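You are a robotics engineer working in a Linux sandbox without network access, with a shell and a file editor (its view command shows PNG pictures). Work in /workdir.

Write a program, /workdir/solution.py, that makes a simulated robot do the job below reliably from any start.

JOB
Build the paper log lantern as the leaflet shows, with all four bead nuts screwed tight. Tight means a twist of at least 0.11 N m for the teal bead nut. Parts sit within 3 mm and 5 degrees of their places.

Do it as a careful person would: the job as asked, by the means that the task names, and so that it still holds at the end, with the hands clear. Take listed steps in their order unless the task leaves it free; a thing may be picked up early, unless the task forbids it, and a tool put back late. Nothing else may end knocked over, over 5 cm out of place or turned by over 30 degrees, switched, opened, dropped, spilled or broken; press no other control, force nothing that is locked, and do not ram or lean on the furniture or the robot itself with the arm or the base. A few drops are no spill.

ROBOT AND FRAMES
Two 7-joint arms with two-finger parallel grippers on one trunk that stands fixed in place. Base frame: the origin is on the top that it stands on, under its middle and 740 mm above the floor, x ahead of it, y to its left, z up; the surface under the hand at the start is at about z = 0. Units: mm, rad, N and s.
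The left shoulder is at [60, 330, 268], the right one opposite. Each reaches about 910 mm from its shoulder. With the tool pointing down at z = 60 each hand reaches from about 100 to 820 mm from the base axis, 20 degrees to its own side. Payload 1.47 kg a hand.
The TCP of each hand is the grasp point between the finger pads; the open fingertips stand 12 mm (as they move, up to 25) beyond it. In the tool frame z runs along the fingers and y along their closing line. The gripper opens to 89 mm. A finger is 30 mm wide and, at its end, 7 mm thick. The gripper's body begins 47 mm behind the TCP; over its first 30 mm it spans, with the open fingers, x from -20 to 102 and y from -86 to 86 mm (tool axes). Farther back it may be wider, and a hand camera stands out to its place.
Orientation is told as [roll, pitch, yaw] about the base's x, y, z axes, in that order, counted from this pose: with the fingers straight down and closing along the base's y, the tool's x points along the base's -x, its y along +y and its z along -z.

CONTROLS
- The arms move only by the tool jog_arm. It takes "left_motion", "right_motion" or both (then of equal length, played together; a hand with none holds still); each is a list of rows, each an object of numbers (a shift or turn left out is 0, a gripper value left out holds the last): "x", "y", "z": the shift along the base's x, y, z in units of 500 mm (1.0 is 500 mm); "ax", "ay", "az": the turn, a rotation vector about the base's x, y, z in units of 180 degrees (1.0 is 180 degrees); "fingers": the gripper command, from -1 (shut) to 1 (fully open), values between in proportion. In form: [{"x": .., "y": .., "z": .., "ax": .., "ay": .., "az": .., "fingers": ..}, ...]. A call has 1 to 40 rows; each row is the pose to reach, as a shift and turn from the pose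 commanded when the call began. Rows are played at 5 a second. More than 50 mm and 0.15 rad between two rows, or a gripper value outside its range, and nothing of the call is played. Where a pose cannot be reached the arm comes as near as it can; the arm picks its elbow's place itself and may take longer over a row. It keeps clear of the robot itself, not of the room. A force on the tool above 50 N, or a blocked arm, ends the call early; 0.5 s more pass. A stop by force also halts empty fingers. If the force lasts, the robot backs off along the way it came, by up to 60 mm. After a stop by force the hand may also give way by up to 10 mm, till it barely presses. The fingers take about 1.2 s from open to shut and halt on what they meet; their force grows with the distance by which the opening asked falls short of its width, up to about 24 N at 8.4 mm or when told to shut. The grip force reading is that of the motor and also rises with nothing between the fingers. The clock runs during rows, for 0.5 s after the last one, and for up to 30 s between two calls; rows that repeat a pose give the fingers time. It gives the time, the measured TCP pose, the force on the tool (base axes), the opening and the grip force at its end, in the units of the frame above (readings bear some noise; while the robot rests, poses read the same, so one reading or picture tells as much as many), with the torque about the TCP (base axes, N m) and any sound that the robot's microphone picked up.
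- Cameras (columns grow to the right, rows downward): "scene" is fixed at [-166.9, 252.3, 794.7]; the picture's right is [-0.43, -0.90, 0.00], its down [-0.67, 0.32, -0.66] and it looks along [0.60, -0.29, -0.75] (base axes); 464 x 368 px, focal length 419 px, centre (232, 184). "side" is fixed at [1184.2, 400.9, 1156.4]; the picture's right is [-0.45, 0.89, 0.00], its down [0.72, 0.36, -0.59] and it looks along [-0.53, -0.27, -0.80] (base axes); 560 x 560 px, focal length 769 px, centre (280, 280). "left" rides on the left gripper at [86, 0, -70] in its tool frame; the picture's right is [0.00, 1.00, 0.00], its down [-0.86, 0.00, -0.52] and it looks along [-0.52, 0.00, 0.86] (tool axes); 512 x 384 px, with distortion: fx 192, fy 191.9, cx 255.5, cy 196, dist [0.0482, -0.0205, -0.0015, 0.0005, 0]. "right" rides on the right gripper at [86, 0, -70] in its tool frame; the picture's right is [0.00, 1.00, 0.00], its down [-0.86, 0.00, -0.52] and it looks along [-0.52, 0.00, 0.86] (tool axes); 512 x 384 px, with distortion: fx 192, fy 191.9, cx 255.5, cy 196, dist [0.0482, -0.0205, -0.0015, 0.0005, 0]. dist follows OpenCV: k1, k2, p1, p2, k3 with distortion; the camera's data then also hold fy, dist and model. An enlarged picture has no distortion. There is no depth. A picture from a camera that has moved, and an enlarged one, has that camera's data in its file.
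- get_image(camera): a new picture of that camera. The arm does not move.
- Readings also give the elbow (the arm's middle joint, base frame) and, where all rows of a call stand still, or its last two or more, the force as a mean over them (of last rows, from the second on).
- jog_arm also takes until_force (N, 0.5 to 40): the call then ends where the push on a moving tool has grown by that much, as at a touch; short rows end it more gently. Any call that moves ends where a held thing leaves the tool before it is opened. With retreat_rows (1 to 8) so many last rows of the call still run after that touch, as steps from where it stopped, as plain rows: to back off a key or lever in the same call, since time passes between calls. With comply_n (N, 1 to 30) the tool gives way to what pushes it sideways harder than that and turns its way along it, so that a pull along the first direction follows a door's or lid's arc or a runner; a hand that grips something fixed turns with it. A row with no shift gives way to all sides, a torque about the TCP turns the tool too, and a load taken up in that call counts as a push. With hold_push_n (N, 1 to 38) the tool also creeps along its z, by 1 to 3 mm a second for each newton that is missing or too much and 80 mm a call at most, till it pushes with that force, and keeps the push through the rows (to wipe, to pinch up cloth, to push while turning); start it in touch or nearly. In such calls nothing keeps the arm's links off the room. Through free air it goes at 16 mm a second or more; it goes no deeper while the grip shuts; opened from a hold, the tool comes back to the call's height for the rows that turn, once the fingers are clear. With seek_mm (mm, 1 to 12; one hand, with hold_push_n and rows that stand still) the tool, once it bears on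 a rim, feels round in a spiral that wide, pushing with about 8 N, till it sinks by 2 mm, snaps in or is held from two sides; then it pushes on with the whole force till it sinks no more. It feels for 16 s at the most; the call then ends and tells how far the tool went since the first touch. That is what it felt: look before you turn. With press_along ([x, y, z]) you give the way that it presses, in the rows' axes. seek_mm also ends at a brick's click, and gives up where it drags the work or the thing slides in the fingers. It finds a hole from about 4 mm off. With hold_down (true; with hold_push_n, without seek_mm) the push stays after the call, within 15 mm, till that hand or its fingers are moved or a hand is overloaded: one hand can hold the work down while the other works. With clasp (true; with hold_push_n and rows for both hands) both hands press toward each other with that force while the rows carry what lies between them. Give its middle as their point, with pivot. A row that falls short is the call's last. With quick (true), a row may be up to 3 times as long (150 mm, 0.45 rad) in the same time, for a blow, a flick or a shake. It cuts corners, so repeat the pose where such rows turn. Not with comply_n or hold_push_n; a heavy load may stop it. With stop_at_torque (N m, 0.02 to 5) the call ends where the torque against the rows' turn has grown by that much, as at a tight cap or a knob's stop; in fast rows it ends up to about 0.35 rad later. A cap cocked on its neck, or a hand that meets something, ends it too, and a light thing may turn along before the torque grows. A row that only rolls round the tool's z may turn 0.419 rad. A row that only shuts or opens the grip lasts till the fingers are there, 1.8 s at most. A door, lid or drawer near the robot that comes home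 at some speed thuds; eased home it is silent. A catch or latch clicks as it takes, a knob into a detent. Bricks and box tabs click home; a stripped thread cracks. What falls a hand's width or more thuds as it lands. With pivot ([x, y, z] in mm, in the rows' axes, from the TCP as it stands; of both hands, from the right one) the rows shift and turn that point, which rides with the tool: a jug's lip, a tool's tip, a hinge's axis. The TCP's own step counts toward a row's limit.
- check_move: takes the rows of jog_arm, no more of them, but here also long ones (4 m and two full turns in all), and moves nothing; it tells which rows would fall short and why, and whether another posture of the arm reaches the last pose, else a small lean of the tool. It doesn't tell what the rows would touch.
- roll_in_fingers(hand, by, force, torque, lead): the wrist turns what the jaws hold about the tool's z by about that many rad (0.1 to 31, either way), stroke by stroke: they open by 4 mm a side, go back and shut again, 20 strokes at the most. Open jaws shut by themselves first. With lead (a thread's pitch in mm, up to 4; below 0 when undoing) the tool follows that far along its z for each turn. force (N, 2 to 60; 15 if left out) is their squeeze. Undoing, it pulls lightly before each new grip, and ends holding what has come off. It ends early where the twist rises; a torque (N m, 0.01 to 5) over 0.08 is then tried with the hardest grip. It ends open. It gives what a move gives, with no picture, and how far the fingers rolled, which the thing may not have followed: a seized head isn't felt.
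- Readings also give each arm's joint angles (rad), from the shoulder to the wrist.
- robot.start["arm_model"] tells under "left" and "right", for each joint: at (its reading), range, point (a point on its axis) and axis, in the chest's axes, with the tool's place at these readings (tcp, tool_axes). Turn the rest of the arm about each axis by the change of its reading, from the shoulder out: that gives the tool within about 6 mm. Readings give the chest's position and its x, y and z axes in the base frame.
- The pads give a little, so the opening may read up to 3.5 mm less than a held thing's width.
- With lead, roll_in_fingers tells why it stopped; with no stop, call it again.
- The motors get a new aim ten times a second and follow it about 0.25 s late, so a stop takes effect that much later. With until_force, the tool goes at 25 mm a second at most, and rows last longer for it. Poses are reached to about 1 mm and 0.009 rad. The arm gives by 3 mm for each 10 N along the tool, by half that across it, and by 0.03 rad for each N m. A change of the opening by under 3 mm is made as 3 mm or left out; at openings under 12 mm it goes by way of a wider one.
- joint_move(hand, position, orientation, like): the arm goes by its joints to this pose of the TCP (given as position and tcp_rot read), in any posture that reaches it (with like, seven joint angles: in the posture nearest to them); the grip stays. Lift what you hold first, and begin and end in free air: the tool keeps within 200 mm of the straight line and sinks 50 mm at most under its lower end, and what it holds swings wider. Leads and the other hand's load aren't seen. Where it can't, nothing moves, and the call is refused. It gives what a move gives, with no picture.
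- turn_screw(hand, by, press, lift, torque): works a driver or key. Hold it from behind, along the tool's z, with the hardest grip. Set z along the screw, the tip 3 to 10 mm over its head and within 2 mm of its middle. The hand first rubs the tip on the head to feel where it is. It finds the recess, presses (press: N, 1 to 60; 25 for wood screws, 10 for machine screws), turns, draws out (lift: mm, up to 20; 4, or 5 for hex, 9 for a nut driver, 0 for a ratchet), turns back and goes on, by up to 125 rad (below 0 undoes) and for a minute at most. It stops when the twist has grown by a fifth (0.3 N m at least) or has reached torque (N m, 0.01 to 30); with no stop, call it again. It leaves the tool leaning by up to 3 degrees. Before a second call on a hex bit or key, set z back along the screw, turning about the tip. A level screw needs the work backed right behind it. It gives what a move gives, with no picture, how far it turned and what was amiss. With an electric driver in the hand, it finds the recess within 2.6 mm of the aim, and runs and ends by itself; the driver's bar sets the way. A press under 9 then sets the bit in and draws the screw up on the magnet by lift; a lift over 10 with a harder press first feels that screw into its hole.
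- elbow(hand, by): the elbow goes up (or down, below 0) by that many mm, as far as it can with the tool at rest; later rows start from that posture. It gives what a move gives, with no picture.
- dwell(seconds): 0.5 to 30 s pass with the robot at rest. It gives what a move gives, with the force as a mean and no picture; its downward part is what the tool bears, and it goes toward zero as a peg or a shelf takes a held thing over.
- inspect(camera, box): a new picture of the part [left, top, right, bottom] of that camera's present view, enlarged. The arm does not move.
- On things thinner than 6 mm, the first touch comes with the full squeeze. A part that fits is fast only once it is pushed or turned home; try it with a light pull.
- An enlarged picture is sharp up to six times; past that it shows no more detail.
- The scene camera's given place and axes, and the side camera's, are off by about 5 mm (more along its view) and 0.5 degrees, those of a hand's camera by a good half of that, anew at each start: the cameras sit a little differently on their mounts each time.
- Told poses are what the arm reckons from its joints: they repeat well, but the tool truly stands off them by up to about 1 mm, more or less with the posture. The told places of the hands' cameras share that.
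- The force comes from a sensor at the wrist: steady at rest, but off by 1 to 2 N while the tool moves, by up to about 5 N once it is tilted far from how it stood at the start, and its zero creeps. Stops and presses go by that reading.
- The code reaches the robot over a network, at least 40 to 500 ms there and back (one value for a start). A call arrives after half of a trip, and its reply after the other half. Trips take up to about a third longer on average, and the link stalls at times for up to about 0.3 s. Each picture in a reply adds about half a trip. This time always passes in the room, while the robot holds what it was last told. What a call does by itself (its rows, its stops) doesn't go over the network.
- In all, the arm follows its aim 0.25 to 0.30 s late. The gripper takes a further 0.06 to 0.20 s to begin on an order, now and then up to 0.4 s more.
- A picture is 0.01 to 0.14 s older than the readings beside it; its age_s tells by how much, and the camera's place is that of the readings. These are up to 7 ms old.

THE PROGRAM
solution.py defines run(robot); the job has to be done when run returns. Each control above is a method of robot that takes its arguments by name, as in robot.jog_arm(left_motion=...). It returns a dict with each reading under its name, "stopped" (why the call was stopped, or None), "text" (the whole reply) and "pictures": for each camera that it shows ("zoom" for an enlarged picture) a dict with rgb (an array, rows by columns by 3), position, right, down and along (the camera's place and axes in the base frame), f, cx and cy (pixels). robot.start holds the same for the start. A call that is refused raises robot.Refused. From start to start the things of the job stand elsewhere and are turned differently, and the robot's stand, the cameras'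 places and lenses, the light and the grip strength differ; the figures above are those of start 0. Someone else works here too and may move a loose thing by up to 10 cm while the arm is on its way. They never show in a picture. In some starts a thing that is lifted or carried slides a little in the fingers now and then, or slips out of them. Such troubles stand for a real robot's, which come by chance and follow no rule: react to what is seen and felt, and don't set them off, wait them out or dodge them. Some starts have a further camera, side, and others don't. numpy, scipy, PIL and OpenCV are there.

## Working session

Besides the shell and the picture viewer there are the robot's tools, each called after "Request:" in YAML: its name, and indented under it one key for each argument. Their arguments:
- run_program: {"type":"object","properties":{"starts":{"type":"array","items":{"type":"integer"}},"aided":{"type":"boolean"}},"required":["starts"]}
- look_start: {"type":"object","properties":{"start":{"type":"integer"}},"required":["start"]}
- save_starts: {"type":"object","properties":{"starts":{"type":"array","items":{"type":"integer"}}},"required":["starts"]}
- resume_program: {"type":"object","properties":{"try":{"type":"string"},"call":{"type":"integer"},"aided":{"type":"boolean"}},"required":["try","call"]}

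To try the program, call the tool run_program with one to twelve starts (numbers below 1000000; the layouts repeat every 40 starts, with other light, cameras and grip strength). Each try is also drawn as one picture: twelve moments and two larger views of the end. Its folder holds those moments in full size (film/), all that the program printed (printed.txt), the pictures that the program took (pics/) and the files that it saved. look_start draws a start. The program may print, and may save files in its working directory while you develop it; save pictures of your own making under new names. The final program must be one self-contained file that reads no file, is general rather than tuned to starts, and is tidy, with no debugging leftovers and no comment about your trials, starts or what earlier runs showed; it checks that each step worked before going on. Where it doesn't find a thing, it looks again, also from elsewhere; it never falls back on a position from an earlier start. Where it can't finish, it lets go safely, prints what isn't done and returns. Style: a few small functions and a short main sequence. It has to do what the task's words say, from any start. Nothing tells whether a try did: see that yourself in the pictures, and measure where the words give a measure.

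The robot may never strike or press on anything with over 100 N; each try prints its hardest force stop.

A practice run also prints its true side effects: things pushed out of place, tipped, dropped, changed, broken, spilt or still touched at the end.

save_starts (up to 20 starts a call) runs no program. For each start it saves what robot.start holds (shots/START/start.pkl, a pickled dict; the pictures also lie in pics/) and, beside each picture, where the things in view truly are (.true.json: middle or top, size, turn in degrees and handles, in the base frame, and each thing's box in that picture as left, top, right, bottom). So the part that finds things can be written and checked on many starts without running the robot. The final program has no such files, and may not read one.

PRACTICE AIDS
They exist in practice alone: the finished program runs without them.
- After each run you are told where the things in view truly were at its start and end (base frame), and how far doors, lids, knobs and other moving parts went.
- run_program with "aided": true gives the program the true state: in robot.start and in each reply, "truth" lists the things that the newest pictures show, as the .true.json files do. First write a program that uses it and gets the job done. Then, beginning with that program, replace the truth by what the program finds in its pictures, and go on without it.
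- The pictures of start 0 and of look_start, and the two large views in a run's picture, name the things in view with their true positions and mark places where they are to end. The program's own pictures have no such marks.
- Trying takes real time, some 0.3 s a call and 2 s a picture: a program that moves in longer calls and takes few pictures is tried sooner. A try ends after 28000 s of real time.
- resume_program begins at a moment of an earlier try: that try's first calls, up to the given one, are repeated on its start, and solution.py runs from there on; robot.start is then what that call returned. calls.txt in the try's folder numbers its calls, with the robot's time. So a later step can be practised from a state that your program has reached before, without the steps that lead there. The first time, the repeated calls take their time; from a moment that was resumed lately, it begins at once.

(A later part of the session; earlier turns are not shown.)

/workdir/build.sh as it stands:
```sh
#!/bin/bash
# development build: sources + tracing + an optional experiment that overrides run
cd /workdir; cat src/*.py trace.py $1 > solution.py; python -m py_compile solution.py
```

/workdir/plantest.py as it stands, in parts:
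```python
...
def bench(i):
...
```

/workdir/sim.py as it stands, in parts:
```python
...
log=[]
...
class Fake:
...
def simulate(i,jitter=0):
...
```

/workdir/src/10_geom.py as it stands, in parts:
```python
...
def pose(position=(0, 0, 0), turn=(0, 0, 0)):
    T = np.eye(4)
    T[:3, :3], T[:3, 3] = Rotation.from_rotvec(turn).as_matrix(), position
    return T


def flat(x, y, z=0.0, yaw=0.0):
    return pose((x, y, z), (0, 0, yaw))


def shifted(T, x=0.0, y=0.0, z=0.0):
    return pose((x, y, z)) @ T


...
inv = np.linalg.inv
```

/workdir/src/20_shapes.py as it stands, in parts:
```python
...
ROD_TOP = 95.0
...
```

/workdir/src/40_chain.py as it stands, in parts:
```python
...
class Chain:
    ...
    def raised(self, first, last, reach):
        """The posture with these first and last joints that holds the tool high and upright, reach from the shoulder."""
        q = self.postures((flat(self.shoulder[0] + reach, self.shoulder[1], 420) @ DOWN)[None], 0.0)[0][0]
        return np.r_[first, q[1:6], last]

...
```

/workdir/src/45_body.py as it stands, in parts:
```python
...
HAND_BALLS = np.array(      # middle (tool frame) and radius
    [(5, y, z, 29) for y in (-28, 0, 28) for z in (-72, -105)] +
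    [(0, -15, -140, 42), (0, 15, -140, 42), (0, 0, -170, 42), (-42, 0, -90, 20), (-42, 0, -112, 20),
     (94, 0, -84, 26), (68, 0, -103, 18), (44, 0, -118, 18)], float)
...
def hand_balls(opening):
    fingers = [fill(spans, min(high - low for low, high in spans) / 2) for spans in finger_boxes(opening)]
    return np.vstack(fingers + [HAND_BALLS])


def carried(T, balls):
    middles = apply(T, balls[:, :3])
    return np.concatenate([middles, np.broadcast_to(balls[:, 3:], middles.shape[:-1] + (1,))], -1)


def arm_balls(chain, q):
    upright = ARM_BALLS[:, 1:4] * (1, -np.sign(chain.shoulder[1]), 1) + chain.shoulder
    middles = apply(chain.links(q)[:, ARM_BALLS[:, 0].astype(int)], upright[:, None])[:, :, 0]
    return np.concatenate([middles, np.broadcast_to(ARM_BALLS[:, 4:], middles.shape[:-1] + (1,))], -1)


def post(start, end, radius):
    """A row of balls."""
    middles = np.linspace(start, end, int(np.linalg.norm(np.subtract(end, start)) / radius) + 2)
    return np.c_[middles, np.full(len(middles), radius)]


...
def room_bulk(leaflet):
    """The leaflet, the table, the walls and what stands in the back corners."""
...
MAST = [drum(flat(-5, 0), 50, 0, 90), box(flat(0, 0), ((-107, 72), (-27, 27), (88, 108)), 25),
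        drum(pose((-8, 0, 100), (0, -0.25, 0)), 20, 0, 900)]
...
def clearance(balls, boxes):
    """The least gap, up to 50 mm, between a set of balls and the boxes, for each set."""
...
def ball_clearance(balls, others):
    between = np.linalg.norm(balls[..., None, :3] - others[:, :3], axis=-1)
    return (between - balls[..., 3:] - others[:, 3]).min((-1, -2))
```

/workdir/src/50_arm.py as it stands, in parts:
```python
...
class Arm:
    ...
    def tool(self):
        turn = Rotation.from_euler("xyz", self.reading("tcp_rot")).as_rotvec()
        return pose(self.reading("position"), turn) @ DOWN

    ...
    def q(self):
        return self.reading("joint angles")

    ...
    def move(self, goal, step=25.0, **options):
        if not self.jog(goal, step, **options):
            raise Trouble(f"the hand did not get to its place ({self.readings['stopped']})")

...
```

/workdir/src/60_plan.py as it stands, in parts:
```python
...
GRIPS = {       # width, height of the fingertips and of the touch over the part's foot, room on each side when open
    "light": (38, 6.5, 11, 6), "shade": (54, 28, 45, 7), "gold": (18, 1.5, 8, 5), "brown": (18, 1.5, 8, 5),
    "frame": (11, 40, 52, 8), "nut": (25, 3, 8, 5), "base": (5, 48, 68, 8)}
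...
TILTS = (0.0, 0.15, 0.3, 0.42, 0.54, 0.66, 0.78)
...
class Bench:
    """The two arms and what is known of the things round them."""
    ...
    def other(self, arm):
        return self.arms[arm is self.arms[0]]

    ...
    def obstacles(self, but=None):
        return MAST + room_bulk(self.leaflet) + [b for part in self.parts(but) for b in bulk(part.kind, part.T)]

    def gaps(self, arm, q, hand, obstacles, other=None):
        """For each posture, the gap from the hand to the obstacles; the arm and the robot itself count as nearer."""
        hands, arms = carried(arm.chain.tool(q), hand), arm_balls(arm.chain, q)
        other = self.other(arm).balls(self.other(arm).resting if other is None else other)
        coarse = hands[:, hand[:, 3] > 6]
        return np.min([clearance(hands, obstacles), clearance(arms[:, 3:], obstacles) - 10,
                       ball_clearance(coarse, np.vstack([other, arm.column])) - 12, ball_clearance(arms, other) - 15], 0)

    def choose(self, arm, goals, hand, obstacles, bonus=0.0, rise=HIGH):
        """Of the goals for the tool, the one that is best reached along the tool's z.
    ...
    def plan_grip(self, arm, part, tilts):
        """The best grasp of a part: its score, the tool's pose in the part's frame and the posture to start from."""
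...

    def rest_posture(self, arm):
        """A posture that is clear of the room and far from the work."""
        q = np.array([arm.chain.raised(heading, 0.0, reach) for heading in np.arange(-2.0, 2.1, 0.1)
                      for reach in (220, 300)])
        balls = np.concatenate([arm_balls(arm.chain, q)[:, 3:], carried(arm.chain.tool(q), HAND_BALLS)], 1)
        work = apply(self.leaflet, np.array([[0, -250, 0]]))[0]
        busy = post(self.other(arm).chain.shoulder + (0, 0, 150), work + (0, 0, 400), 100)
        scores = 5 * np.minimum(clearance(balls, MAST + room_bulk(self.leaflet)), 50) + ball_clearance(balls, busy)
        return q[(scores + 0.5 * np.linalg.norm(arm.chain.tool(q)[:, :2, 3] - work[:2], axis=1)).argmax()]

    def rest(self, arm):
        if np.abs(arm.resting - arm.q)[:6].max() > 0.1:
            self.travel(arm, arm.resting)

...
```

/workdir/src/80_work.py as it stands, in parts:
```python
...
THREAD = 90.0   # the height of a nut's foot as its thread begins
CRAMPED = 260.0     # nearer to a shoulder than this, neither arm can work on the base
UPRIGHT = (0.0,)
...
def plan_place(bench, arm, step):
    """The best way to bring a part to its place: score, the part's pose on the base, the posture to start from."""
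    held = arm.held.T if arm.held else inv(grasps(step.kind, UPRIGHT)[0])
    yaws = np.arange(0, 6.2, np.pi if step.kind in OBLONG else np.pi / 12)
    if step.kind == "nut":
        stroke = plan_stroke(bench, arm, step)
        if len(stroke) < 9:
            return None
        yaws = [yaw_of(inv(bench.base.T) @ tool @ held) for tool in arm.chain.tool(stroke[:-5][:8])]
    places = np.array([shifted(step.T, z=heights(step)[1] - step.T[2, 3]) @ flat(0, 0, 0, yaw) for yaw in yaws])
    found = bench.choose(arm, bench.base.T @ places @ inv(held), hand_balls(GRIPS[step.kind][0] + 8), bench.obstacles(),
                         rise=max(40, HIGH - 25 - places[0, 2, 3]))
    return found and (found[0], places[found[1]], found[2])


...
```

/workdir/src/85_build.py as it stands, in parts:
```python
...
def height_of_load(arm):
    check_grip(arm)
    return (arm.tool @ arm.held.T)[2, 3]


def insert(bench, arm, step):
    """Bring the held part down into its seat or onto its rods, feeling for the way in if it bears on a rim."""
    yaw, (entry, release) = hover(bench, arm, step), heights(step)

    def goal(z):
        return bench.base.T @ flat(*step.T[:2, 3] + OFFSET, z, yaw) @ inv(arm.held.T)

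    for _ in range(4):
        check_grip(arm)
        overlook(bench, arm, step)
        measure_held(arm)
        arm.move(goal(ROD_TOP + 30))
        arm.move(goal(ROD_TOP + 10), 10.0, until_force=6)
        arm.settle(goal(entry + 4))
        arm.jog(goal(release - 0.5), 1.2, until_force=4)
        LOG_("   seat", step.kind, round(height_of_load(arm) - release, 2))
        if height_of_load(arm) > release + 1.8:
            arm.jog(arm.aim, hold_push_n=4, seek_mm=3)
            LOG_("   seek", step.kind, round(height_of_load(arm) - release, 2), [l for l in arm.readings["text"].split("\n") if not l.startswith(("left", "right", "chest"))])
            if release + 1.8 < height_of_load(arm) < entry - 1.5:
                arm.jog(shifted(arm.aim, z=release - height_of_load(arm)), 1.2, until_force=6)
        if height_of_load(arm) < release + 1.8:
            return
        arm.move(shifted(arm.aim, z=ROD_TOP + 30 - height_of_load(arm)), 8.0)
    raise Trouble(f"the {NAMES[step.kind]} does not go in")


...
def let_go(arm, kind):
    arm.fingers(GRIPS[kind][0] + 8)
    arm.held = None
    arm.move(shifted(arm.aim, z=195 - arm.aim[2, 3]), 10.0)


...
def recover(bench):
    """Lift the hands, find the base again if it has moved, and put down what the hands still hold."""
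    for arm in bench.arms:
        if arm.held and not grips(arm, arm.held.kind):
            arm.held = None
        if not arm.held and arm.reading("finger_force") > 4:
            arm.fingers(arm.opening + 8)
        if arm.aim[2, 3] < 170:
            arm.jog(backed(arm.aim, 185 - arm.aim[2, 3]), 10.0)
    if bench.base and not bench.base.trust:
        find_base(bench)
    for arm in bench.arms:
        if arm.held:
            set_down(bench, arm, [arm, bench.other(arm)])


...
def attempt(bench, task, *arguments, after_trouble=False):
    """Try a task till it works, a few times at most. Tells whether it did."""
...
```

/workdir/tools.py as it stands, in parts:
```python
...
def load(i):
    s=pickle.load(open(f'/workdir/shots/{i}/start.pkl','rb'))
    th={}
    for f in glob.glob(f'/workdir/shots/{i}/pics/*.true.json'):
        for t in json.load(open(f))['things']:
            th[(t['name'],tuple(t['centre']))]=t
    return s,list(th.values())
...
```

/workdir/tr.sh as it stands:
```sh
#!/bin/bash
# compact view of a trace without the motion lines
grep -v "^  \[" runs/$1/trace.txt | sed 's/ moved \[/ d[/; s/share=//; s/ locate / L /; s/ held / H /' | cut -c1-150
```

```bash
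cd /workdir && python - <<'EOF'
p='src/80_work.py'; s=open(p).read()
a=s.index('    found = bench.choose(arm, bench.base.T @ places @ inv(held)'); b=s.index('    return found and (found[0], places[found[1]]')
s=s[:a]+'''    goals = bench.base.T @ places @ inv(held)
    found = bench.choose(arm, goals, hand_balls(GRIPS[step.kind][0] + 8), bench.obstacles(), rise=HOVER - goals[0, 2, 3])
'''+s[b:]
s=s.replace("CRAMPED = 260.0","HOVER = 190.0       # the tool's height while it waits over the base\nCRAMPED = 260.0")
open(p,'w').write(s)
p='src/85_build.py'; s=open(p).read()
s=s.replace("z=195 - arm.aim[2, 3]","z=HOVER - arm.aim[2, 3]").replace("185 - arm.aim[2, 3]","HOVER - arm.aim[2, 3]")
s=s.replace("arm.move(shifted(arm.aim, z=ROD_TOP + 30 - height_of_load(arm)), 8.0)","arm.move(shifted(arm.aim, z=HOVER - arm.aim[2, 3]), 8.0)")
s=s.replace('''        arm.move(goal(ROD_TOP + 30))
        arm.move(goal(ROD_TOP + 10), 10.0, until_force=6)
''','''        arm.move(goal(height_of_load(arm)))
        arm.move(goal(ROD_TOP + 10), 12.0)
''')
open(p,'w').write(s)
EOF
cat > sim3.py <<'EOF'
from sim import *
for i in (5,7,18):
    s,th=load(i); f=Fake(s); b=f.b=Bench(f); b.leaflet=L[i]
    for a in b.arms: a.resting=b.rest_posture(a)
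    for a in b.arms:
        o=b.other(a); hand=hand_balls(88); ob=b.obstacles()
        print(i,a.name,a.q.round(1),a.tool[:3,3].round(),a.resting.round(1))
        for reach in (380,260):
            first,last=(a.chain.raised(e[0],e[6],reach) for e in (a.q,a.resting))
            way=np.vstack([np.linspace(x,y,7) for x,y in ((a.q,first),(first,last),(last,a.resting))])
            print(b.gaps(a,way,hand,ob,o.q).round(), '\n   room only', clearance(carried(a.chain.tool(way),hand),ob).round())
b,ok,_,_=simulate(14)
p=b.loose[0]; print(p.kind,p.T[:2,3])
EOF
python sim3.py
```

```text
5 left [-0.8 -0.6  0.5  2.3  0.2  1.3  2.7] [386. 412. 294.] [-2.  -0.5 -0.   2.   0.   1.7  0. ]
[40. 40. 40. 40. 40. 40. 40. 40. 40. 40. 40. 40. 40. 40. 40. 40. 40. 40.
 40. 40. 40.] 
   room only [50. 50. 50. 50. 50. 50. 50. 50. 50. 50. 50. 50. 50. 50. 50. 50. 50. 50.
 50. 50. 50.]
[40. 40. 40. 40. 40. 40. 40. 40. 40. 40. 40. 40. 40. 40. 40. 40. 40. 40.
 40. 40. 40.] 
   room only [50. 50. 50. 50. 50. 50. 50. 50. 50. 50. 50. 50. 50. 50. 50. 50. 50. 50.
 50. 50. 50.]
5 right [ 0.6  0.2  0.2  1.6 -0.   1.4 -2.4] [463.   8. 320.] [-2.  -0.8 -0.   2.1 -0.   1.8  0. ]
[  40.   40.   40.   40.   40.   40.   35.   35.  -74. -201. -272. -277.
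 -211.  -52.  -52.  -41.  -29.  -17.   -6.    6.   16.] 
   room only [  50.   50.   50.   50.   50.   50.   50.   50.  -71. -201. -272. -277.
 -211.  -52.  -52.  -41.  -29.  -17.   -6.    6.   16.]
[  40.   40.   40.   40.   40.   40.   40.   40.  -10. -100. -153. -162.
 -119.   -1.   -1.    2.    5.    8.   11.   13.   16.] 
   room only [  50.   50.   50.   50.   50.   50.   50.   50.   -6. -100. -153. -162.
 -119.   -1.   -1.    2.    5.    8.   11.   13.   16.]
7 left [-1.3 -0.3  0.8  1.9  0.2  1.5  2.6] [452. 490. 348.] [-2.  -0.5  0.   2.  -0.   1.7  0. ]
[40. 40. 40. 40. 40. 40. 40. 40. 40. 40. 40. 40. 40. 40. 40. 40. 40. 40.
 40. 40. 40.] 
   room only [50. 50. 50. 50. 50. 50. 50. 50. 50. 50. 50. 50. 50. 50. 50. 50. 50. 50.
 50. 50. 50.]
[40. 40. 40. 40. 40. 40. 40. 40. 40. 40. 40. 40. 40. 40. 40. 40. 40. 40.
 40. 40. 40.] 
   room only [50. 50. 50. 50. 50. 50. 50. 50. 50. 50. 50. 50. 50. 50. 50. 50. 50. 50.
 50. 50. 50.]
7 right [ 0.8  0.1  0.1  1.7 -0.   1.4 -2.3] [390.  42. 325.] [-2.  -0.5 -0.   2.  -0.   1.7  0. ]
[  40.   40.   40.   40.   40.   40.   40.   40.  -16. -153. -234. -244.
 -162.   10.   10.   15.   19.   24.   29.   33.   38.] 
   room only [  50.   50.   50.   50.   50.   50.   50.   50.   -3. -153. -234. -244.
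 -162.   10.   10.   15.   19.   24.   29.   33.   38.]
[  40.   40.   40.   40.   40.   40.   40.   40.   38.  -57. -116. -129.
  -74.   40.   40.   40.   40.   40.   40.   40.   38.] 
   room only [  50.   50.   50.   50.   50.   50.   50.   50.   50.  -57. -116. -129.
  -74.   50.   50.   49.   47.   45.   42.   40.   38.]
18 left [-0.8 -0.3  0.2  2.2  0.1  1.3  2.4] [361. 558. 293.] [-2.  -0.5 -0.   2.  -0.   1.7  0. ]
[40. 40. 40. 40. 40. 40. 40. 40. 40. 40. 40. 40. 40. 40. 40. 40. 40. 40.
 40. 40. 40.] 
   room only [50. 50. 50. 50. 50. 50. 50. 50. 50. 50. 50. 50. 50. 50. 50. 50. 50. 50.
 50. 50. 50.]
[40. 40. 40. 40. 40. 40. 40. 40. 40. 40. 40. 40. 40. 40. 40. 40. 40. 40.
 40. 40. 40.] 
   room only [50. 50. 50. 50. 50. 50. 50. 50. 50. 50. 50. 50. 50. 50. 50. 50. 50. 50.
 50. 50. 50.]
18 right [ 0.8  0.1  0.1  1.8 -0.   1.3 -2.3] [388.  50. 284.] [-2.  -0.5  0.   2.  -0.   1.7  0. ]
[  40.   40.   40.   40.   40.   40.   40.   40.  -27. -164. -246. -256.
 -173.   -2.   -2.    3.    8.   12.   17.   22.   26.] 
   room only [  50.   50.   50.   50.   50.   50.   50.   50.  -13. -164. -246. -256.
 -173.   -2.   -2.    3.    8.   12.   17.   22.   26.]
[  40.   40.   40.   40.   40.   40.   40.   40.   27.  -68. -128. -141.
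  -86.   40.   40.   38.   35.   33.   31.   28.   26.] 
   room only [  50.   50.   50.   50.   50.   50.   50.   50.   41.  -68. -128. -141.
  -86.   40.   40.   38.   35.   33.   31.   28.   26.]Traceback (most recent call last):
  File "/workdir/sim3.py", line 13, in <module>
    p=b.loose[0]; print(p.kind,p.T[:2,3])
      ~~~~~~~^^^
IndexError: list index out of range
```

```bash
cd /workdir && python - <<'EOF'
p='src/60_plan.py'; s=open(p).read()
a=s.index('    def rest_posture'); b=s.index('    def rest(self')
s=s[:a]+'''    def rest_posture(self, arm):
        """A posture far from the work, to which the arm can swing clear of the room."""
        q = np.array([arm.chain.raised(heading, 0.0, 260) for heading in np.arange(-2.0, 2.1, 0.1)])
        balls = np.concatenate([arm_balls(arm.chain, q)[:, 3:], carried(arm.chain.tool(q), HAND_BALLS)], 1)
        room, now = clearance(balls, MAST + room_bulk(self.leaflet)), np.abs(q[:, 0] - arm.q[0]).argmin()
        room = np.array([room[min(k, now):max(k, now) + 1].min() for k in range(len(q))])
        work = (self.leaflet @ flat(0, -250))[:3, 3]
        busy = post(self.other(arm).chain.shoulder + (0, 0, 150), work + (0, 0, 400), 100)
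        away = np.linalg.norm(arm.chain.tool(q)[:, :2, 3] - work[:2], axis=1)
        return q[(10 * room + ball_clearance(balls, busy) + 0.5 * away).argmax()]

'''+s[b:]
open(p,'w').write(s)
EOF
cat > sim3.py <<'EOF'
from sim import *
for i in range(40):
    s,th=load(i); f=Fake(s); b=f.b=Bench(f); b.leaflet=L[i]; log.clear()
    for a in b.arms: a.resting=b.rest_posture(a)
    print(i,[(round(float(a.resting[0]),1),round(b.gaps(a,a.resting[None],hand_balls(88),b.obstacles())[0])) for a in b.arms],attempt(b,withdraw),f.calls,end=' | ')
EOF
python sim3.py
export OMP_NUM_THREADS=1 OPENBLAS_NUM_THREADS=1
python sim.py '[7,18,21,33,37]' > simA.txt 2>&1 &
python sim.py '[5,9,23,14,1]' > simB.txt 2>&1; wait; echo; cat simA.txt simB.txt | cut -c1-420
```

```text
0 [(-1.4, 40), (-0.2, -23)] True 4 | 1 [(-2.0, 40), (-1.2, 40)] True 4 | 2 [(0.2, -10), (-1.9, 40)] True 2 | 3 [(-1.5, 40), (-0.2, -47)] True 3 | 4 [(-1.5, 40), (-0.3, -65)] True 5 | 5 [(-1.9, 40), (0.5, 40)] True 2 | 6 [(-2.0, 40), (-0.2, -39)] True 4 | 7 [(-1.9, 40), (0.4, 40)] True 2 | 8 [(-0.8, 40), (-1.8, 40)] True 3 | 9 [(-1.9, 40), (0.2, 40)] True 3 | 10 [(-1.5, 40), (-0.4, -67)] True 5 | 11 [(-0.9, 40), (-1.6, 40)] True 3 | 12 [(-1.5, 40), (-0.4, -51)] True 5 | 13 [(-1.4, 40), (-0.4, -51)] True 5 | 14 [(-1.4, 40), (-0.3, -47)] True 4 | 15 [(-1.4, 40), (-0.2, -23)] True 4 | 16 [(-1.5, 40), (-0.3, -23)] True 4 | 17 [(-1.5, 40), (-0.3, -39)] True 4 | 18 [(-1.9, 40), (0.4, 34)] True 2 | 19 [(-1.4, 40), (-0.4, -84)] True 5 | 20 [(-1.5, 40), (-0.3, -48)] True 4 | 21 [(-1.8, 40), (0.2, 40)] True 2 | 22 [(-1.4, 40), (-0.3, -47)] True 4 | 23 [(-1.9, 40), (-1.2, 40)] True 4 | 24 [(-1.4, 40), (-0.4, -68)] True 5 | 25 [(-1.4, 40), (-0.4, -68)] True 3 | 26 [(-2.0, 40), (-1.2, 40)] True 3 | 27 [(-1.5, 40), (-0.2, -31)] True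 4 | 28 [(-2.0, 40), (-0.4, -67)] True 6 | 29 [(-2.0, 40), (-0.4, -51)] True 6 | 30 [(-1.6, 40), (-0.4, -92)] True 5 | 31 [(-1.1, 40), (-1.6, 40)] True 3 | 32 [(-1.4, 40), (-0.4, -68)] True 5 | 33 [(-1.9, 40), (0.4, 40)] True 2 | 34 [(-1.4, 40), (-0.3, -40)] True 4 | 35 [(-1.4, 40), (-0.3, -47)] True 4 | 36 [(-1.4, 40), (-0.4, -67)] True 4 | 37 [(-1.9, 40), (-1.3, 40)] True 3 | 38 [(0.4, 31), (-2.0, 40)] True 2 | 39 [(-1.5, 40), (-0.4, -68)] True 4 | 
Still running in the background as job /tmp/bash_jobs.1000/91d33d21becf (pid 4404).
```

```bash
cd /workdir && kill -- -$(cat /tmp/bash_jobs.1000/91d33d21becf/pid); cat simA.txt simB.txt | cut -c1-300; cat > sim3.py <<'EOF'
from sim import *
np.set_printoptions(linewidth=200)
for i in (0,30,2):
    s,th=load(i); f=Fake(s); b=f.b=Bench(f); b.leaflet=L[i]; arm=b.arms[i!=2]
    H=np.arange(-.6,1.3,.2); print(i,arm.q.round(1),(inv(L[i])@pose(arm.chain.shoulder))[:2,3],H.round(1))
    for reach in (220,260,300,380):
        q = np.array([arm.chain.raised(heading, 0.0, reach) for heading in H])
        balls = np.concatenate([arm_balls(arm.chain, q)[:, 3:], carried(arm.chain.tool(q), HAND_BALLS)], 1)
        print(reach,clearance(balls, MAST + room_bulk(b.leaflet)).round(), [int(np.argmin([clearance(x[None],[o])[0] for o in MAST+room_bulk(b.leaflet)])) for x in balls])
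EOF
python sim3.py
```

```text
7 OK lllllRlllRlRlllllLl base [234. 389.] [636. 515.] [] 385 143 []
18 OK lllllLlllRlRlllllLl base [259. 238.] [491. 599.] [] 385 138 []
21 OK lllllllllLlllllRl base [230. 272.] [449. 689.] [] 359 57 []
33 OK lllllRlllRlLllllll base [234. 333.] [438. 537.] [] 369 133 []
5 FAIL at 9 llllllllRrRRRRRR base [303. 203.] False [] 178 138 ["(Trouble('there is no clear way for the arm'),)"]
9 OK lllllrllRlLllllll base [321. 268.] False [] 337 74 []
23 OK llLrlrrLrRrrRrllrLrl base [226. 263.] [ 481. -221.] [] 420 137 ["('left', array([ 500., -233.,  190.]), array([[ 0.9,  1.2,  0. ,  0.2, -0. ,  1.7, -2.8]]))"]
14 OK lllLlllRrRrrLllllrl base [519. 106.] False [] 361 84 []
1 OK lllLlllLlLllRllllll base [252. 265.] [442. 654.] [] 391 93 []
0 [ 0.4 -0.5  0.1  2.2  0.   1.5 -2.7] [406.1  62.1] [-0.6 -0.4 -0.2  0.   0.2  0.4  0.6  0.8  1.   1.2]
220 [ -75.  -29.   -5.   15.   -6.  -35.  -60.  -80.  -93. -100.] [6, 6, 6, 6, 6, 6, 6, 6, 6, 6]
260 [-98. -45. -13.  15.   0. -23. -42. -57. -67. -71.] [6, 6, 6, 6, 6, 6, 6, 6, 6, 6]
300 [-121.  -60.  -21.   15.    8.   -9.  -23.  -33.  -38.  -39.] [6, 6, 6, 6, 6, 6, 6, 6, 6, 6]
380 [-166.  -91.  -37.   15.   23.   19.   19.   20.   24.   24.] [6, 6, 6, 6, 6, 6, 6, 6, 6, 6]
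30 [ 0.7 -0.4 -0.1  2.1 -0.   1.4 -2.5] [317.9  94.1] [-0.6 -0.4 -0.2  0.   0.2  0.4  0.6  0.8  1.   1.2]
220 [-107.  -61.  -37.  -17.  -38.  -67.  -92. -112. -125. -132.] [6, 6, 6, 6, 6, 6, 6, 6, 6, 6]
260 [-130.  -77.  -45.  -17.  -32.  -55.  -74.  -89.  -99. -103.] [6, 6, 6, 6, 6, 6, 6, 6, 6, 6]
300 [-153.  -92.  -53.  -17.  -24.  -41.  -55.  -65.  -70.  -71.] [6, 6, 6, 6, 6, 6, 6, 6, 6, 6]
380 [-198. -123.  -69.  -17.   -9.  -13.  -13.  -12.   -8.   -8.] [6, 6, 6, 6, 6, 6, 6, 6, 6, 6]
2 [ 0.5  0.2  0.2  1.6 -0.   1.4 -2.4] [-585.62583618  -45.254834  ] [-0.6 -0.4 -0.2  0.   0.2  0.4  0.6  0.8  1.   1.2]
220 [-99. -82. -52. -13. -26. -33. -33. -27. -27. -21.] [6, 6, 6, 6, 7, 7, 7, 7, 7, 7]
260 [-139. -119.  -86.  -41.    0.   -4.   -2.    4.    3.    8.] [6, 6, 6, 6, 7, 7, 7, 7, 7, 7]
300 [-178. -156. -119.  -69.   -8.   27.   31.   29.   32.   39.] [6, 6, 6, 6, 6, 7, 7, 7, 7, 7]
380 [-257. -230. -186. -126.  -53.   20.   50.   50.   50.   50.] [6, 6, 6, 6, 6, 6, 0, 0, 0, 0]
```

```bash
cd /workdir && python - <<'EOF'
p='src/60_plan.py'; s=open(p).read()
a=s.index('    def rest_posture'); b=s.index('    def rest(self')
s=s[:a]+'''    def rest_posture(self, arm):
        """A posture far from the work, to which the arm can swing clear of the room."""
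        headings, work = np.arange(-2.0, 2.1, 0.1), (self.leaflet @ flat(0, -250))[:3, 3]
        q = np.array([arm.chain.raised(heading, 0.0, reach) for heading in headings for reach in (260, 320, 380)])
        balls = np.concatenate([arm_balls(arm.chain, q)[:, 3:], carried(arm.chain.tool(q), HAND_BALLS)], 1)
        room, now = clearance(balls, MAST + room_bulk(self.leaflet)), np.abs(headings - arm.q[0]).argmin()
        way = [room.reshape(-1, 3).max(1)[min(k, now):max(k, now) + 1].min() for k in range(len(headings))]
        busy = post(self.other(arm).chain.shoulder + (0, 0, 150), work + (0, 0, 400), 100)
        away = np.linalg.norm(arm.chain.tool(q)[:, :2, 3] - work[:2], axis=1)
        return q[(5 * (room + np.repeat(way, 3)) + ball_clearance(balls, busy) + 0.5 * away).argmax()]

'''+s[b:]
open(p,'w').write(s)
EOF
cat > sim3.py <<'EOF'
from sim import *
np.set_printoptions(linewidth=200)
for i in range(0,40):
    s,th=load(i); f=Fake(s); b=f.b=Bench(f); b.leaflet=L[i]; log.clear()
    for a in b.arms: a.resting=b.rest_posture(a)
    print(i,*[(round(float(a.resting[0]),1),round(b.gaps(a,a.resting[None],hand_balls(88),b.obstacles())[0])) for a in b.arms],int(attempt(b,withdraw)),end=' | ')
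b,ok,_,_=simulate(5); print(ok,log[-4:])
if not ok:
  a=b.arms[1]; p=[p for p in b.loose if p.kind=='brown'][0]; pl=b.plan_grip(a,p,TILTS); print(a.q.round(1),a.held,pl[2].round(1),(p.T@pl[1]).round(2))
  hand=hand_balls(a.opening); ob=b.obstacles()
  for reach in (380,260):
    first,last=(a.chain.raised(e[0],e[6],reach) for e in (a.q,pl[2]))
    way=np.vstack([np.linspace(x,y,7) for x,y in ((a.q,first),(first,last),(last,pl[2]))])
    print(b.gaps(a,way,hand,ob,b.arms[0].q).round(), '\n   room only', clearance(carried(a.chain.tool(way),hand),ob).round())
EOF
python sim3.py
```

```text
0 (-2.0, 40) (0.0, 5) 1 | 1 (-2.0, 40) (-1.9, 40) 1 | 2 (0.4, 28) (-2.0, 40) 1 | 3 (-2.0, 40) (1.8, -12) 1 | 4 (-2.0, 40) (0.1, -1) 1 | 5 (-2.0, 40) (0.5, 40) 1 | 6 (-2.0, 40) (1.8, -8) 1 | 7 (-2.0, 40) (0.4, 40) 1 | 8 (-0.5, 40) (-2.0, 40) 1 | 9 (-2.0, 40) (0.2, 40) 1 | 10 (-2.0, 40) (1.8, -8) 1 | 11 (-0.6, 40) (-2.0, 40) 1 | 12 (-2.0, 40) (0.0, 13) 1 | 13 (-2.0, 40) (1.7, 18) 1 | 14 (-2.0, 40) (1.8, -8) 1 | 15 (-2.0, 40) (0.0, 5) 1 | 16 (-2.0, 40) (0.1, 40) 1 | 17 (-2.0, 40) (0.0, 5) 1 | 18 (-2.0, 40) (0.4, 34) 1 | 19 (-2.0, 40) (1.8, -12) 1 | 20 (-2.0, 40) (1.8, -8) 1 | 21 (-2.0, 40) (0.2, 40) 1 | 22 (-2.0, 40) (1.8, -8) 1 | 23 (-2.0, 40) (-2.0, 40) 1 | 24 (-2.0, 40) (1.8, -8) 1 | 25 (-2.0, 40) (1.8, -8) 1 | 26 (-2.0, 40) (-2.0, 40) 1 | 27 (-2.0, 40) (1.8, -8) 1 | 28 (-2.0, 40) (1.8, -8) 1 | 29 (-2.0, 40) (1.7, 18) 1 | 30 (-2.0, 40) (0.0, -27) 1 | 31 (-0.7, 40) (-2.0, 40) 1 | 32 (-2.0, 40) (1.8, -8) 1 | 33 (-2.0, 40) (0.4, 40) 1 | 34 (-2.0, 40) (0.0, 5) 1 | 35 (-2.0, 40) (1.8, -8) 1 | 36 (-2.0, 40) (1.8, -8) 1 | 37 (-2.0, 40) (-2.0, 40) 1 | 38 (0.5, 40) (-2.0, 40) 1 | 39 (-2.0, 40) (1.8, -8) 1 | True [('FETCH', 'nut', 'left', array([476., 235.]), 1), ('FETCH', 'nut', 'left', array([488.,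 398.]), 1), ('FETCH', 'nut', 'left', array([ 60., -64.]), 7), ('FETCH', 'nut', 'left', array([130.18267516, -43.08766363]), 1)]
```

```bash
cd /workdir && sed -i 's/headings, work = np.arange(-2.0, 2.1, 0.1)/headings, work = np.arange(-2.0, 0.7, 0.1)/' src/60_plan.py && sed -i '/^b,ok,_,_=simulate/,$d' sim3.py && python sim3.py
cat > exp_off.py <<'EOF'
OFFSET = np.array([1.6, 1.6])
EOF
./build.sh exp_off.py; python -m pyflakes solution.py 2>/dev/null | head
```

```text
0 (-2.0, 40) (0.0, 5) 1 | 1 (-2.0, 40) (-1.9, 40) 1 | 2 (0.4, 28) (-2.0, 40) 1 | 3 (-2.0, 40) (0.0, -19) 1 | 4 (-2.0, 40) (0.1, -1) 1 | 5 (-2.0, 40) (0.5, 40) 1 | 6 (-2.0, 40) (0.0, -11) 1 | 7 (-2.0, 40) (0.4, 40) 1 | 8 (-0.5, 40) (-2.0, 40) 1 | 9 (-2.0, 40) (0.2, 40) 1 | 10 (-2.0, 40) (0.0, -3) 1 | 11 (-0.6, 40) (-2.0, 40) 1 | 12 (-2.0, 40) (0.0, 13) 1 | 13 (-2.0, 40) (0.0, 13) 1 | 14 (-2.0, 40) (0.0, -3) 1 | 15 (-2.0, 40) (0.0, 5) 1 | 16 (-2.0, 40) (0.1, 40) 1 | 17 (-2.0, 40) (0.0, 5) 1 | 18 (-2.0, 40) (0.4, 34) 1 | 19 (-2.0, 40) (0.0, -19) 1 | 20 (-2.0, 40) (0.0, -3) 1 | 21 (-2.0, 40) (0.2, 40) 1 | 22 (-2.0, 40) (0.0, -3) 1 | 23 (-2.0, 40) (-2.0, 40) 1 | 24 (-2.0, 40) (0.0, -3) 1 | 25 (-2.0, 40) (0.0, -3) 1 | 26 (-2.0, 40) (-2.0, 40) 1 | 27 (-2.0, 40) (0.0, -3) 1 | 28 (-2.0, 40) (0.0, -3) 1 | 29 (-2.0, 40) (0.0, 13) 1 | 30 (-2.0, 40) (0.0, -27) 1 | 31 (-0.7, 40) (-2.0, 40) 1 | 32 (-2.0, 40) (0.0, -3) 1 | 33 (-2.0, 40) (0.4, 40) 1 | 34 (-2.0, 40) (0.0, 5) 1 | 35 (-2.0, 40) (0.0, -3) 1 | 36 (-2.0, 40) (0.0, -3) 1 | 37 (-2.0, 40) (-2.0, 40) 1 | 38 (0.5, 40) (-2.0, 40) 1 | 39 (-2.0, 40) (0.0, -3) 1 | 
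```

```bash
cd /workdir && python - <<'EOF'
p='src/60_plan.py'; s=open(p).read()
s=s.replace("return q[(5 * (room + np.repeat(way, 3)) + ball_clearance(balls, busy) + 0.5 * away).argmax()]","room = 3 * room + 12 * np.minimum(room, 15) + 5 * np.repeat(way, 3)\n        return q[(room + ball_clearance(balls, busy) + 0.5 * away).argmax()]")
open(p,'w').write(s)
EOF
python sim3.py | tr '|' '\n' | awk '{printf "%s:%s%s ", $1,$4,$5}'; ./build.sh exp_off.py
```

```text
0:(0.0,5) 1:(-1.9,40) 2:(-2.0,40) 3:(0.1,-14) 4:(0.1,-1) 5:(0.5,40) 6:(0.0,-11) 7:(0.4,40) 8:(-2.0,40) 9:(0.2,40) 10:(0.1,3) 11:(-2.0,40) 12:(0.0,13) 13:(0.0,13) 14:(0.1,3) 15:(0.0,5) 16:(0.1,40) 17:(0.0,5) 18:(0.4,34) 19:(0.1,-14) 20:(0.1,2) 21:(0.2,40) 22:(0.0,-3) 23:(-2.0,40) 24:(0.1,3) 25:(0.1,3) 26:(-2.0,40) 27:(0.1,3) 28:(0.0,-3) 29:(0.0,13) 30:(0.1,-22) 31:(-2.0,40) 32:(0.0,-3) 33:(0.4,40) 34:(0.0,5) 35:(0.1,3) 36:(0.1,3) 37:(-2.0,40) 38:(-2.0,40) 39:(0.1,3) : 
```

Request:
run_program:
  starts: [0,7]

```text
start 0: the program ran to its end; ended at 1431 s after 709 calls; force stops 0; side effects: none; picture: runs/022_start0/film.png
truly, at the start (base frame, mm): lantern base middle [436.0, 95.0, 48.0], turned -93.0 degrees; battery tea light middle [690.0, -94.0, 18.0], turned -56.0 degrees; red card shade middle [376.0, -111.0, 30.0], turned -133.0 degrees; gold paper log middle [564.0, 28.0, 8.0], turned -86.0 degrees; gold paper log middle [629.0, 29.0, 8.0], turned -91.0 degrees; brown paper log middle [330.0, 27.0, 8.0], turned -89.0 degrees; brown paper log middle [262.0, 27.0, 8.0], turned -63.0 degrees; gold paper log middle [686.0, 80.0, 8.0], turned -92.0 degrees; gold paper log middle [800.0, 130.0, 8.0], turned 32.0 degrees; brown paper log middle [286.0, -117.0, 8.0],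 turned -117.0 degrees; brown paper log middle [142.0, -10.0, 8.0], turned 153.0 degrees; lantern top frame middle [510.0, -139.0, 30.0], turned -76.0 degrees; teal bead nut middle [631.0, -76.0, 11.0], turned -13.0 degrees; teal bead nut middle [638.0, 140.0, 11.0], turned 149.0 degrees; teal bead nut middle [376.0, 204.0, 11.0], turned 128.0 degrees; teal bead nut middle [98.0, -123.0, 11.0], turned 178.0 degrees
truly, at the end (base frame, mm): lantern base middle [427.0, 109.0, 48.0], turned -105.0 degrees; battery tea light middle [428.0, 109.0, 32.0], turned -20.0 degrees; red card shade middle [427.0, 109.0, 44.0], turned -136.0 degrees; gold paper log middle [383.0, 121.0, 22.0], turned -105.0 degrees; gold paper log middle [473.0, 96.0, 22.0], turned -106.0 degrees; brown paper log middle [440.0, 154.0, 38.0], turned -15.0 degrees; brown paper log middle [416.0, 64.0, 38.0], turned -15.0 degrees; gold paper log middle [383.0, 122.0, 54.0], turned -105.0 degrees; gold paper log middle [473.0, 97.0, 54.0], turned 75.0 degrees; brown paper log middle [415.0, 64.0, 70.0], turned -15.0 degrees; brown paper log middle [440.0, 154.0, 70.0], turned 165.0 degrees; lantern top frame middle [427.0, 110.0, 108.0], turned -105.0 degrees; teal bead nut middle [370.0, 76.0, 95.0], turned 46.0 degrees; teal bead nut middle [395.0, 167.0, 95.0], turned -141.0 degrees; teal bead nut middle [485.0, 142.0, 95.0], turned -34.0 degrees; teal bead nut middle [460.0, 51.0, 95.0], turned 179.0 degrees
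trouble: the hand did not get to its place (None)
the lantern is built

start 7: the program ran to its end; ended at 1555 s after 783 calls; force stops 0; side effects: none; picture: runs/022_start7/film.png
truly, at the start (base frame, mm): lantern base middle [234.0, 389.0, 48.0], turned -18.0 degrees; battery tea light middle [471.0, 236.0, 18.0], turned -39.0 degrees; red card shade middle [266.0, -48.0, 30.0], turned 151.0 degrees; gold paper log middle [650.0, 299.0, 8.0], turned 58.0 degrees; gold paper log middle [466.0, 370.0, 8.0], turned 116.0 degrees; brown paper log middle [224.0, 182.0, 8.0], turned -41.0 degrees; brown paper log middle [266.0, 63.0, 8.0], turned -135.0 degrees; gold paper log middle [481.0, 579.0, 8.0], turned 96.0 degrees; gold paper log middle [360.0, 512.0, 8.0], turned -50.0 degrees; brown paper log middle [192.0, 141.0, 8.0], turned -40.0 degrees; brown paper log middle [72.0, 182.0, 8.0], turned 40.0 degrees; lantern top frame middle [414.0, 152.0, 30.0], turned -135.0 degrees; teal bead nut middle [359.0, 256.0, 11.0], turned -49.0 degrees; teal bead nut middle [520.0, 419.0, 11.0], turned 48.0 degrees; teal bead nut middle [339.0, 48.0, 11.0], turned 99.0 degrees; teal bead nut middle [103.0, -3.0, 11.0], turned -164.0 degrees
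truly, at the end (base frame, mm): lantern base middle [605.0, 511.0, 48.0], turned -31.0 degrees; battery tea light middle [606.0, 510.0, 32.0], turned -9.0 degrees; red card shade middle [606.0, 511.0, 44.0], turned -133.0 degrees; gold paper log middle [582.0, 470.0, 22.0], turned 149.0 degrees; gold paper log middle [630.0, 551.0, 22.0], turned 149.0 degrees; brown paper log middle [645.0, 486.0, 70.0], turned 59.0 degrees; brown paper log middle [645.0, 487.0, 38.0], turned -121.0 degrees; gold paper log middle [582.0, 470.0, 54.0], turned 149.0 degrees; gold paper log middle [629.0, 550.0, 54.0], turned -31.0 degrees; brown paper log middle [566.0, 535.0, 38.0], turned 59.0 degrees; brown paper log middle [565.0, 534.0, 70.0], turned 60.0 degrees; lantern top frame middle [604.0, 510.0, 108.0], turned -31.0 degrees; teal bead nut middle [622.0, 446.0, 95.0], turned -64.0 degrees; teal bead nut middle [670.0, 527.0, 95.0], turned 16.0 degrees; teal bead nut middle [541.0, 494.0, 95.0], turned 88.0 degrees; teal bead nut middle [589.0, 575.0, 95.0], turned -44.0 degrees
trouble: the hand did not get to its place (stopped in row 4 (left hand): the held thing left the tool; the commanded pose is now the measured one)
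trouble: the hand did not get to its place (None)
the lantern is built
```

```bash
cd /workdir; ./tr.sh 022_start7 | grep -E "FETCH|seat|seek|missed|then|CONFIRM|TROUBLE|twists|pressed|calib|leaflet|grain| H |slid" | cut -c1-120 | awk '/FETCH/{printf "\n"} {printf "%s;", $0}' | sed 's/  */ /g' | cut -c1-620; grep -m3 "   seek" runs/022_start7/trace.txt | cut -c1-500
```

```text
leaflet 7.639037132263184;calibration left base 0.84375 [-1.79 0.94 3.19] [0.25 0.22 0.16];calibration right frame 0.8464506172839507 [-1.12 -1.24 2.84] [-0.22 0.2 0.21];TROUBLE the hand did not get to its place (stopped in row 4 (left hand): the H thing left the tool; the commanded pose i;
FETCH light left [470.15223689 235.84776311] 1; #10 H light 0.96 at [634.4 515. 158.8] yaw=74.9 d[-0.5 -0.08 0.01] [-0. -0. -0.]; slid 0.95 [-0.2 -0.1 0.2]; missed [ 0.4 -0.1 -0.1] [-0. 0. 0.005]; then [ 0.5 0. -0. ] [-0. 0. -0.003]; seat light 4.83; seek light -0.07 ['time_s: 176.1', 'the left tool went since the first touch: [0.5, -4.5, -4.9]', 'stopped in row 1 (; CONFIRM light 0 0.98 0.9; grain 0.31824428442522557;
FETCH shade left [262.15223689 -52.15223689] 1; #15 H shade 0.83 at [635.7 514.1 140.8] yaw=75.2 d[-1.06 0.16 0.08] [ 0. 0.1 -0. ]; slid 0.86 [-1. 0.2 0.2]; missed [-0.1 0.2 -0.9] [ 0.001 0.002 -0. ]; then [0.5 0.3 0.7] [-0. 0. -0.]; seat shade 0.08; CONFIRM shade 0 1.0 1.2;
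FETCH gold left [650.15223689 303.84776311] 1; #20 H gold 0.98 at [634. 515.4 163.6] yaw=150.3 d[0.5 0.31 0.04] [-0. -0.1 -0.1]; slid 1.0 [1.4 0.3 1.1]; missed [ 0.2 0.1 -0.4] [ 0.002 0.003 -0. ]; then [ 0.1 -0.1 0.6] [ 0.001 0.001 -0. ]; seat gold -0.56; CONFIRM gold 0 1.0 0.3;
FETCH gold left [467.15223689 369.84776311] 1; #25 H gold 1.00 at [634.1 514.5 163.2] yaw=150.1 d[-0.39 0.03 -0.02] [-0. -0.1 -0.1]; slid 1.0 [ 0.3 -0.1 0.8]; missed [-0.5 0. -0.1] [-0. -0. 0.003]; then [-0.6 0. 0.1] [-0. -0. -0.006]; seat gold 19.08; seek gold -10.11 ['time_s: 286.8', 'the left tool went since the first touch: [1.4, 1.1, -29.1]', 'stopped in row 1 (; CONFIRM gold 0 1.0 0.1;
FETCH brown left [268.15223689 61.84776311] 1; #30 H brown 0.88 at [632.8 513.7 163.3] yaw=60.6 d[-0.57 0.07 0.02] [-0. -0. -0.]; slid 0.92 [0.6 0. 1.3]; missed [-0.3 -0.2 0.2] [0.003 0.003 0.003]; then [-0.1 -0.1 -0.7] [-0.007 0.001 0.003]; seat brown 0.02; CONFIRM brown 0 0.78 0.2;
FETCH brown right [190.15223689 142.84776311] 7;
FETCH brown left [229.29942315 -32.85281374] 1; #36 H brown 0.91 at [632.5 513.7 163.6] yaw=-119.6 d[0.6 0. 0.04] [ 0. -0. -0.]; slid 0.91 [-0.5 -0. 1.2]; missed [ 0.2 0.7 -0. ] [0.002 0.002 0. ]; then [-0.2 -0.6 0.3] [0.002 0.002 0. ]; seat brown -1.45; CONFIRM brown 0 0.9 0.4;
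FETCH gold left [478.15223689 579.84776311] 1; #41 H gold 0.94 at [632.1 514.3 162.8] yaw=150.5 d[-0.57 0.48 0.07] [-0. 0. -0.]; slid 0.98 [0.7 0.5 1.5]; missed [0.1 0.4 0. ] [-0.002 -0. 0.004]; then [0.2 0.5 0.3] [-0.002 -0. -0.005]; seat gold 10.68; seek gold -9.92 ['time_s: 480.7', 'the left tool went since the first touch: [-7.3, -5.5, 0.0]'];TROUBLE the hand did not get to its place (None); CONFIRM gold 0 0.87 0.7; CONFIRM gold 0 0.94 0.8;
FETCH gold left [361.15223689 510.84776311] 1; #49 H gold 0.93 at [623.3 507.7 163.7] yaw=149.6 d[0.25 0.27 0.02] [-0. 0. -0.1]; slid 0.95 [-0.2 0.2 0.5]; missed [0.2 0.3 0.7] [-0.001 0.002 0.004]; then [-0. 0.2 -1. ] [-0.001 0.002 -0.004]; seat gold 0.02; CONFIRM gold 0 0.87 1.4;
FETCH brown right [223.15223689 181.84776311] 7;
FETCH brown left [229.29942315 -32.85281374] 1; #55 H brown 0.94 at [623.4 507.4 163.3] yaw=-119.4 d[ 0.65 -0.4 -0.03] [-0. 0.1 0.1]; slid 0.93 [-0.7 -0.3 1.4]; missed [-0.4 0.2 0.3] [-0.002 0.001 0.003]; then [ 1.1 -0.3 0.2] [-0.002 0.001 -0.006]; seat brown 17.98; seek brown -10.02 ['time_s: 785.1', 'the left tool went since the first touch: [-4.6, 4.1, 0.0]']; CONFIRM brown 0 0.83 0.7;
FETCH brown right [ 73.15223689 181.84776311] 7;
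FETCH brown left [229.29942315 -32.85281374] 1; #62 H brown 0.95 at [615. 509.2 166.3] yaw=-115.8 d[-0.91 0.1 2.72] [0.4 1. 0. ]; slid 0.95 [-0.9 0.1 2.7]; missed [-0. 0.1 -0.4] [ 0.002 0. -0. ]; then [-0. 0.1 -0.3] [ 0.002 0. -0. ]; seat brown 22.91; seek brown -7.39 ['time_s: 916.3', 'the left tool went since the first touch: [1.0, 1.9, -29.8]', 'stopped in row 1 (; CONFIRM brown 0 0.8 1.4;
FETCH frame left [413.15223689 151.84776311] 1; #67 H frame 0.87 at [654.4 489.4 124.9] yaw=155.3 d[-0.16 0.49 0.06] [-0.1 -0.1 -0.1]; slid 0.86 [-0.1 0.5 0.1]; missed [-0.3 -0. -0.3] [-0.003 0.003 -0.002]; then [-0.2 -0.1 0.5] [ 0.001 -0.005 0.005]; seat frame 17.25; seek frame 0.15 ['time_s: 952.6', 'the left tool went since the first touch: [2.5, -0.1, -17.1]', 'stopped in row 1 (; CONFIRM frame 0 0.78 1.2;
FETCH nut left [340.29942315 48.14718626] 1; #72 H nut 0.96 at [551.1 485.5 161.4] yaw=109.0 d[-0.31 0.84 0. ] [-0. 0. 0.]; slid 0.89 [-0.5 0.9 -0.1]; missed [ 0.1 0.5 -0. ] [-0. 0. -0.003]; then [ 0.5 -0.4 0.2] [ 0. -0.001 0.006]; seat nut 5.25; seek nut -0.05 ['time_s: 985.7', 'the left tool went since the first touch: [1.1, -1.0, -5.2]', 'stopped in row 1 (le; twists [0.0, 0.12, 0.16, 0.2, 0.14, 0.22, 0.27]; CONFIRM nut 0 0.8 1.0;
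FETCH nut left [518.15223689 417.84776311] 1; #77 H nut 0.86 at [673.7 528.4 161.8] yaw=98.2 d[-1.36 -0.19 0.02] [ 0. -0. -0.]; slid 0.97 [-0.5 -0. 0.9]; missed [ 0.1 0.1 -0.4] [-0. 0.002 -0.002]; then [-0.1 -0. -0.4] [-0. 0.002 -0.002]; seat nut 5.47; seek nut -0.03 ['time_s: 1118.5', 'the left tool went since the first touch: [-1.7, 1.3, -5.1]', 'stopped in row 1 (l; twists [0.0, 0.09, 0.14, 0.14, 0.18, 0.23]; CONFIRM nut 0 0.91 1.4;
FETCH nut left [358.15223689 256.84776311] 1; #83 H nut 0.96 at [623.8 447.8 163. ] yaw=114.8 d[-0.13 0.26 -0.01] [ 0. 0. -0.]; slid 0.96 [-0.5 0.3 -0.3]; missed [-0.1 -0.4 0.2] [0. 0. 0.002]; then [-0.1 -0.4 -0. ] [0. 0. 0.002]; seat nut 5.44; seek nut 0.14 ['time_s: 1260.7', 'the left tool went since the first touch: [2.2, -0.5, -5.2]', 'stopped in row 1 (le; twists [0.0, 0.17, 0.2, 0.38]; CONFIRM nut 0 0.93 1.2;
FETCH nut left [103.15223689 -1.15223689] 7;
FETCH nut left [140.9110755 -50.53048327] 1; #89 H nut 0.85 at [588.9 571.7 161.7] yaw=82.1 d[-1.51 -0.33 0.02] [-0. 0. -0.]; slid 0.93 [-0.5 -0.4 1. ]; missed [-0.6 -0.3 0. ] [ 0. 0.003 -0.004]; then [0.7 0.2 0.1] [0. 0.003 0.007]; seat nut 4.56; seek nut -0.54 ['time_s: 1443.4', 'the left tool went since the first touch: [1.9, -1.3, -5.2]', 'stopped in row 1 (l; twists [0.0, 0.1, 0.16, 0.23]; CONFIRM nut 0 0.89 1.6;
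   seek light -0.07 ['time_s: 176.1', 'the left tool went since the first touch: [0.5, -4.5, -4.9]', 'stopped in row 1 (left hand): it sank and bears again, or is held from two sides; the commanded pose is now the measured one']
   seek gold -10.11 ['time_s: 286.8', 'the left tool went since the first touch: [1.4, 1.1, -29.1]', 'stopped in row 1 (left hand): it sank and bears again, or is held from two sides; the commanded pose is now the measured one']
   seek gold -9.92 ['time_s: 480.7', 'the left tool went since the first touch: [-7.3, -5.5, 0.0]']
```

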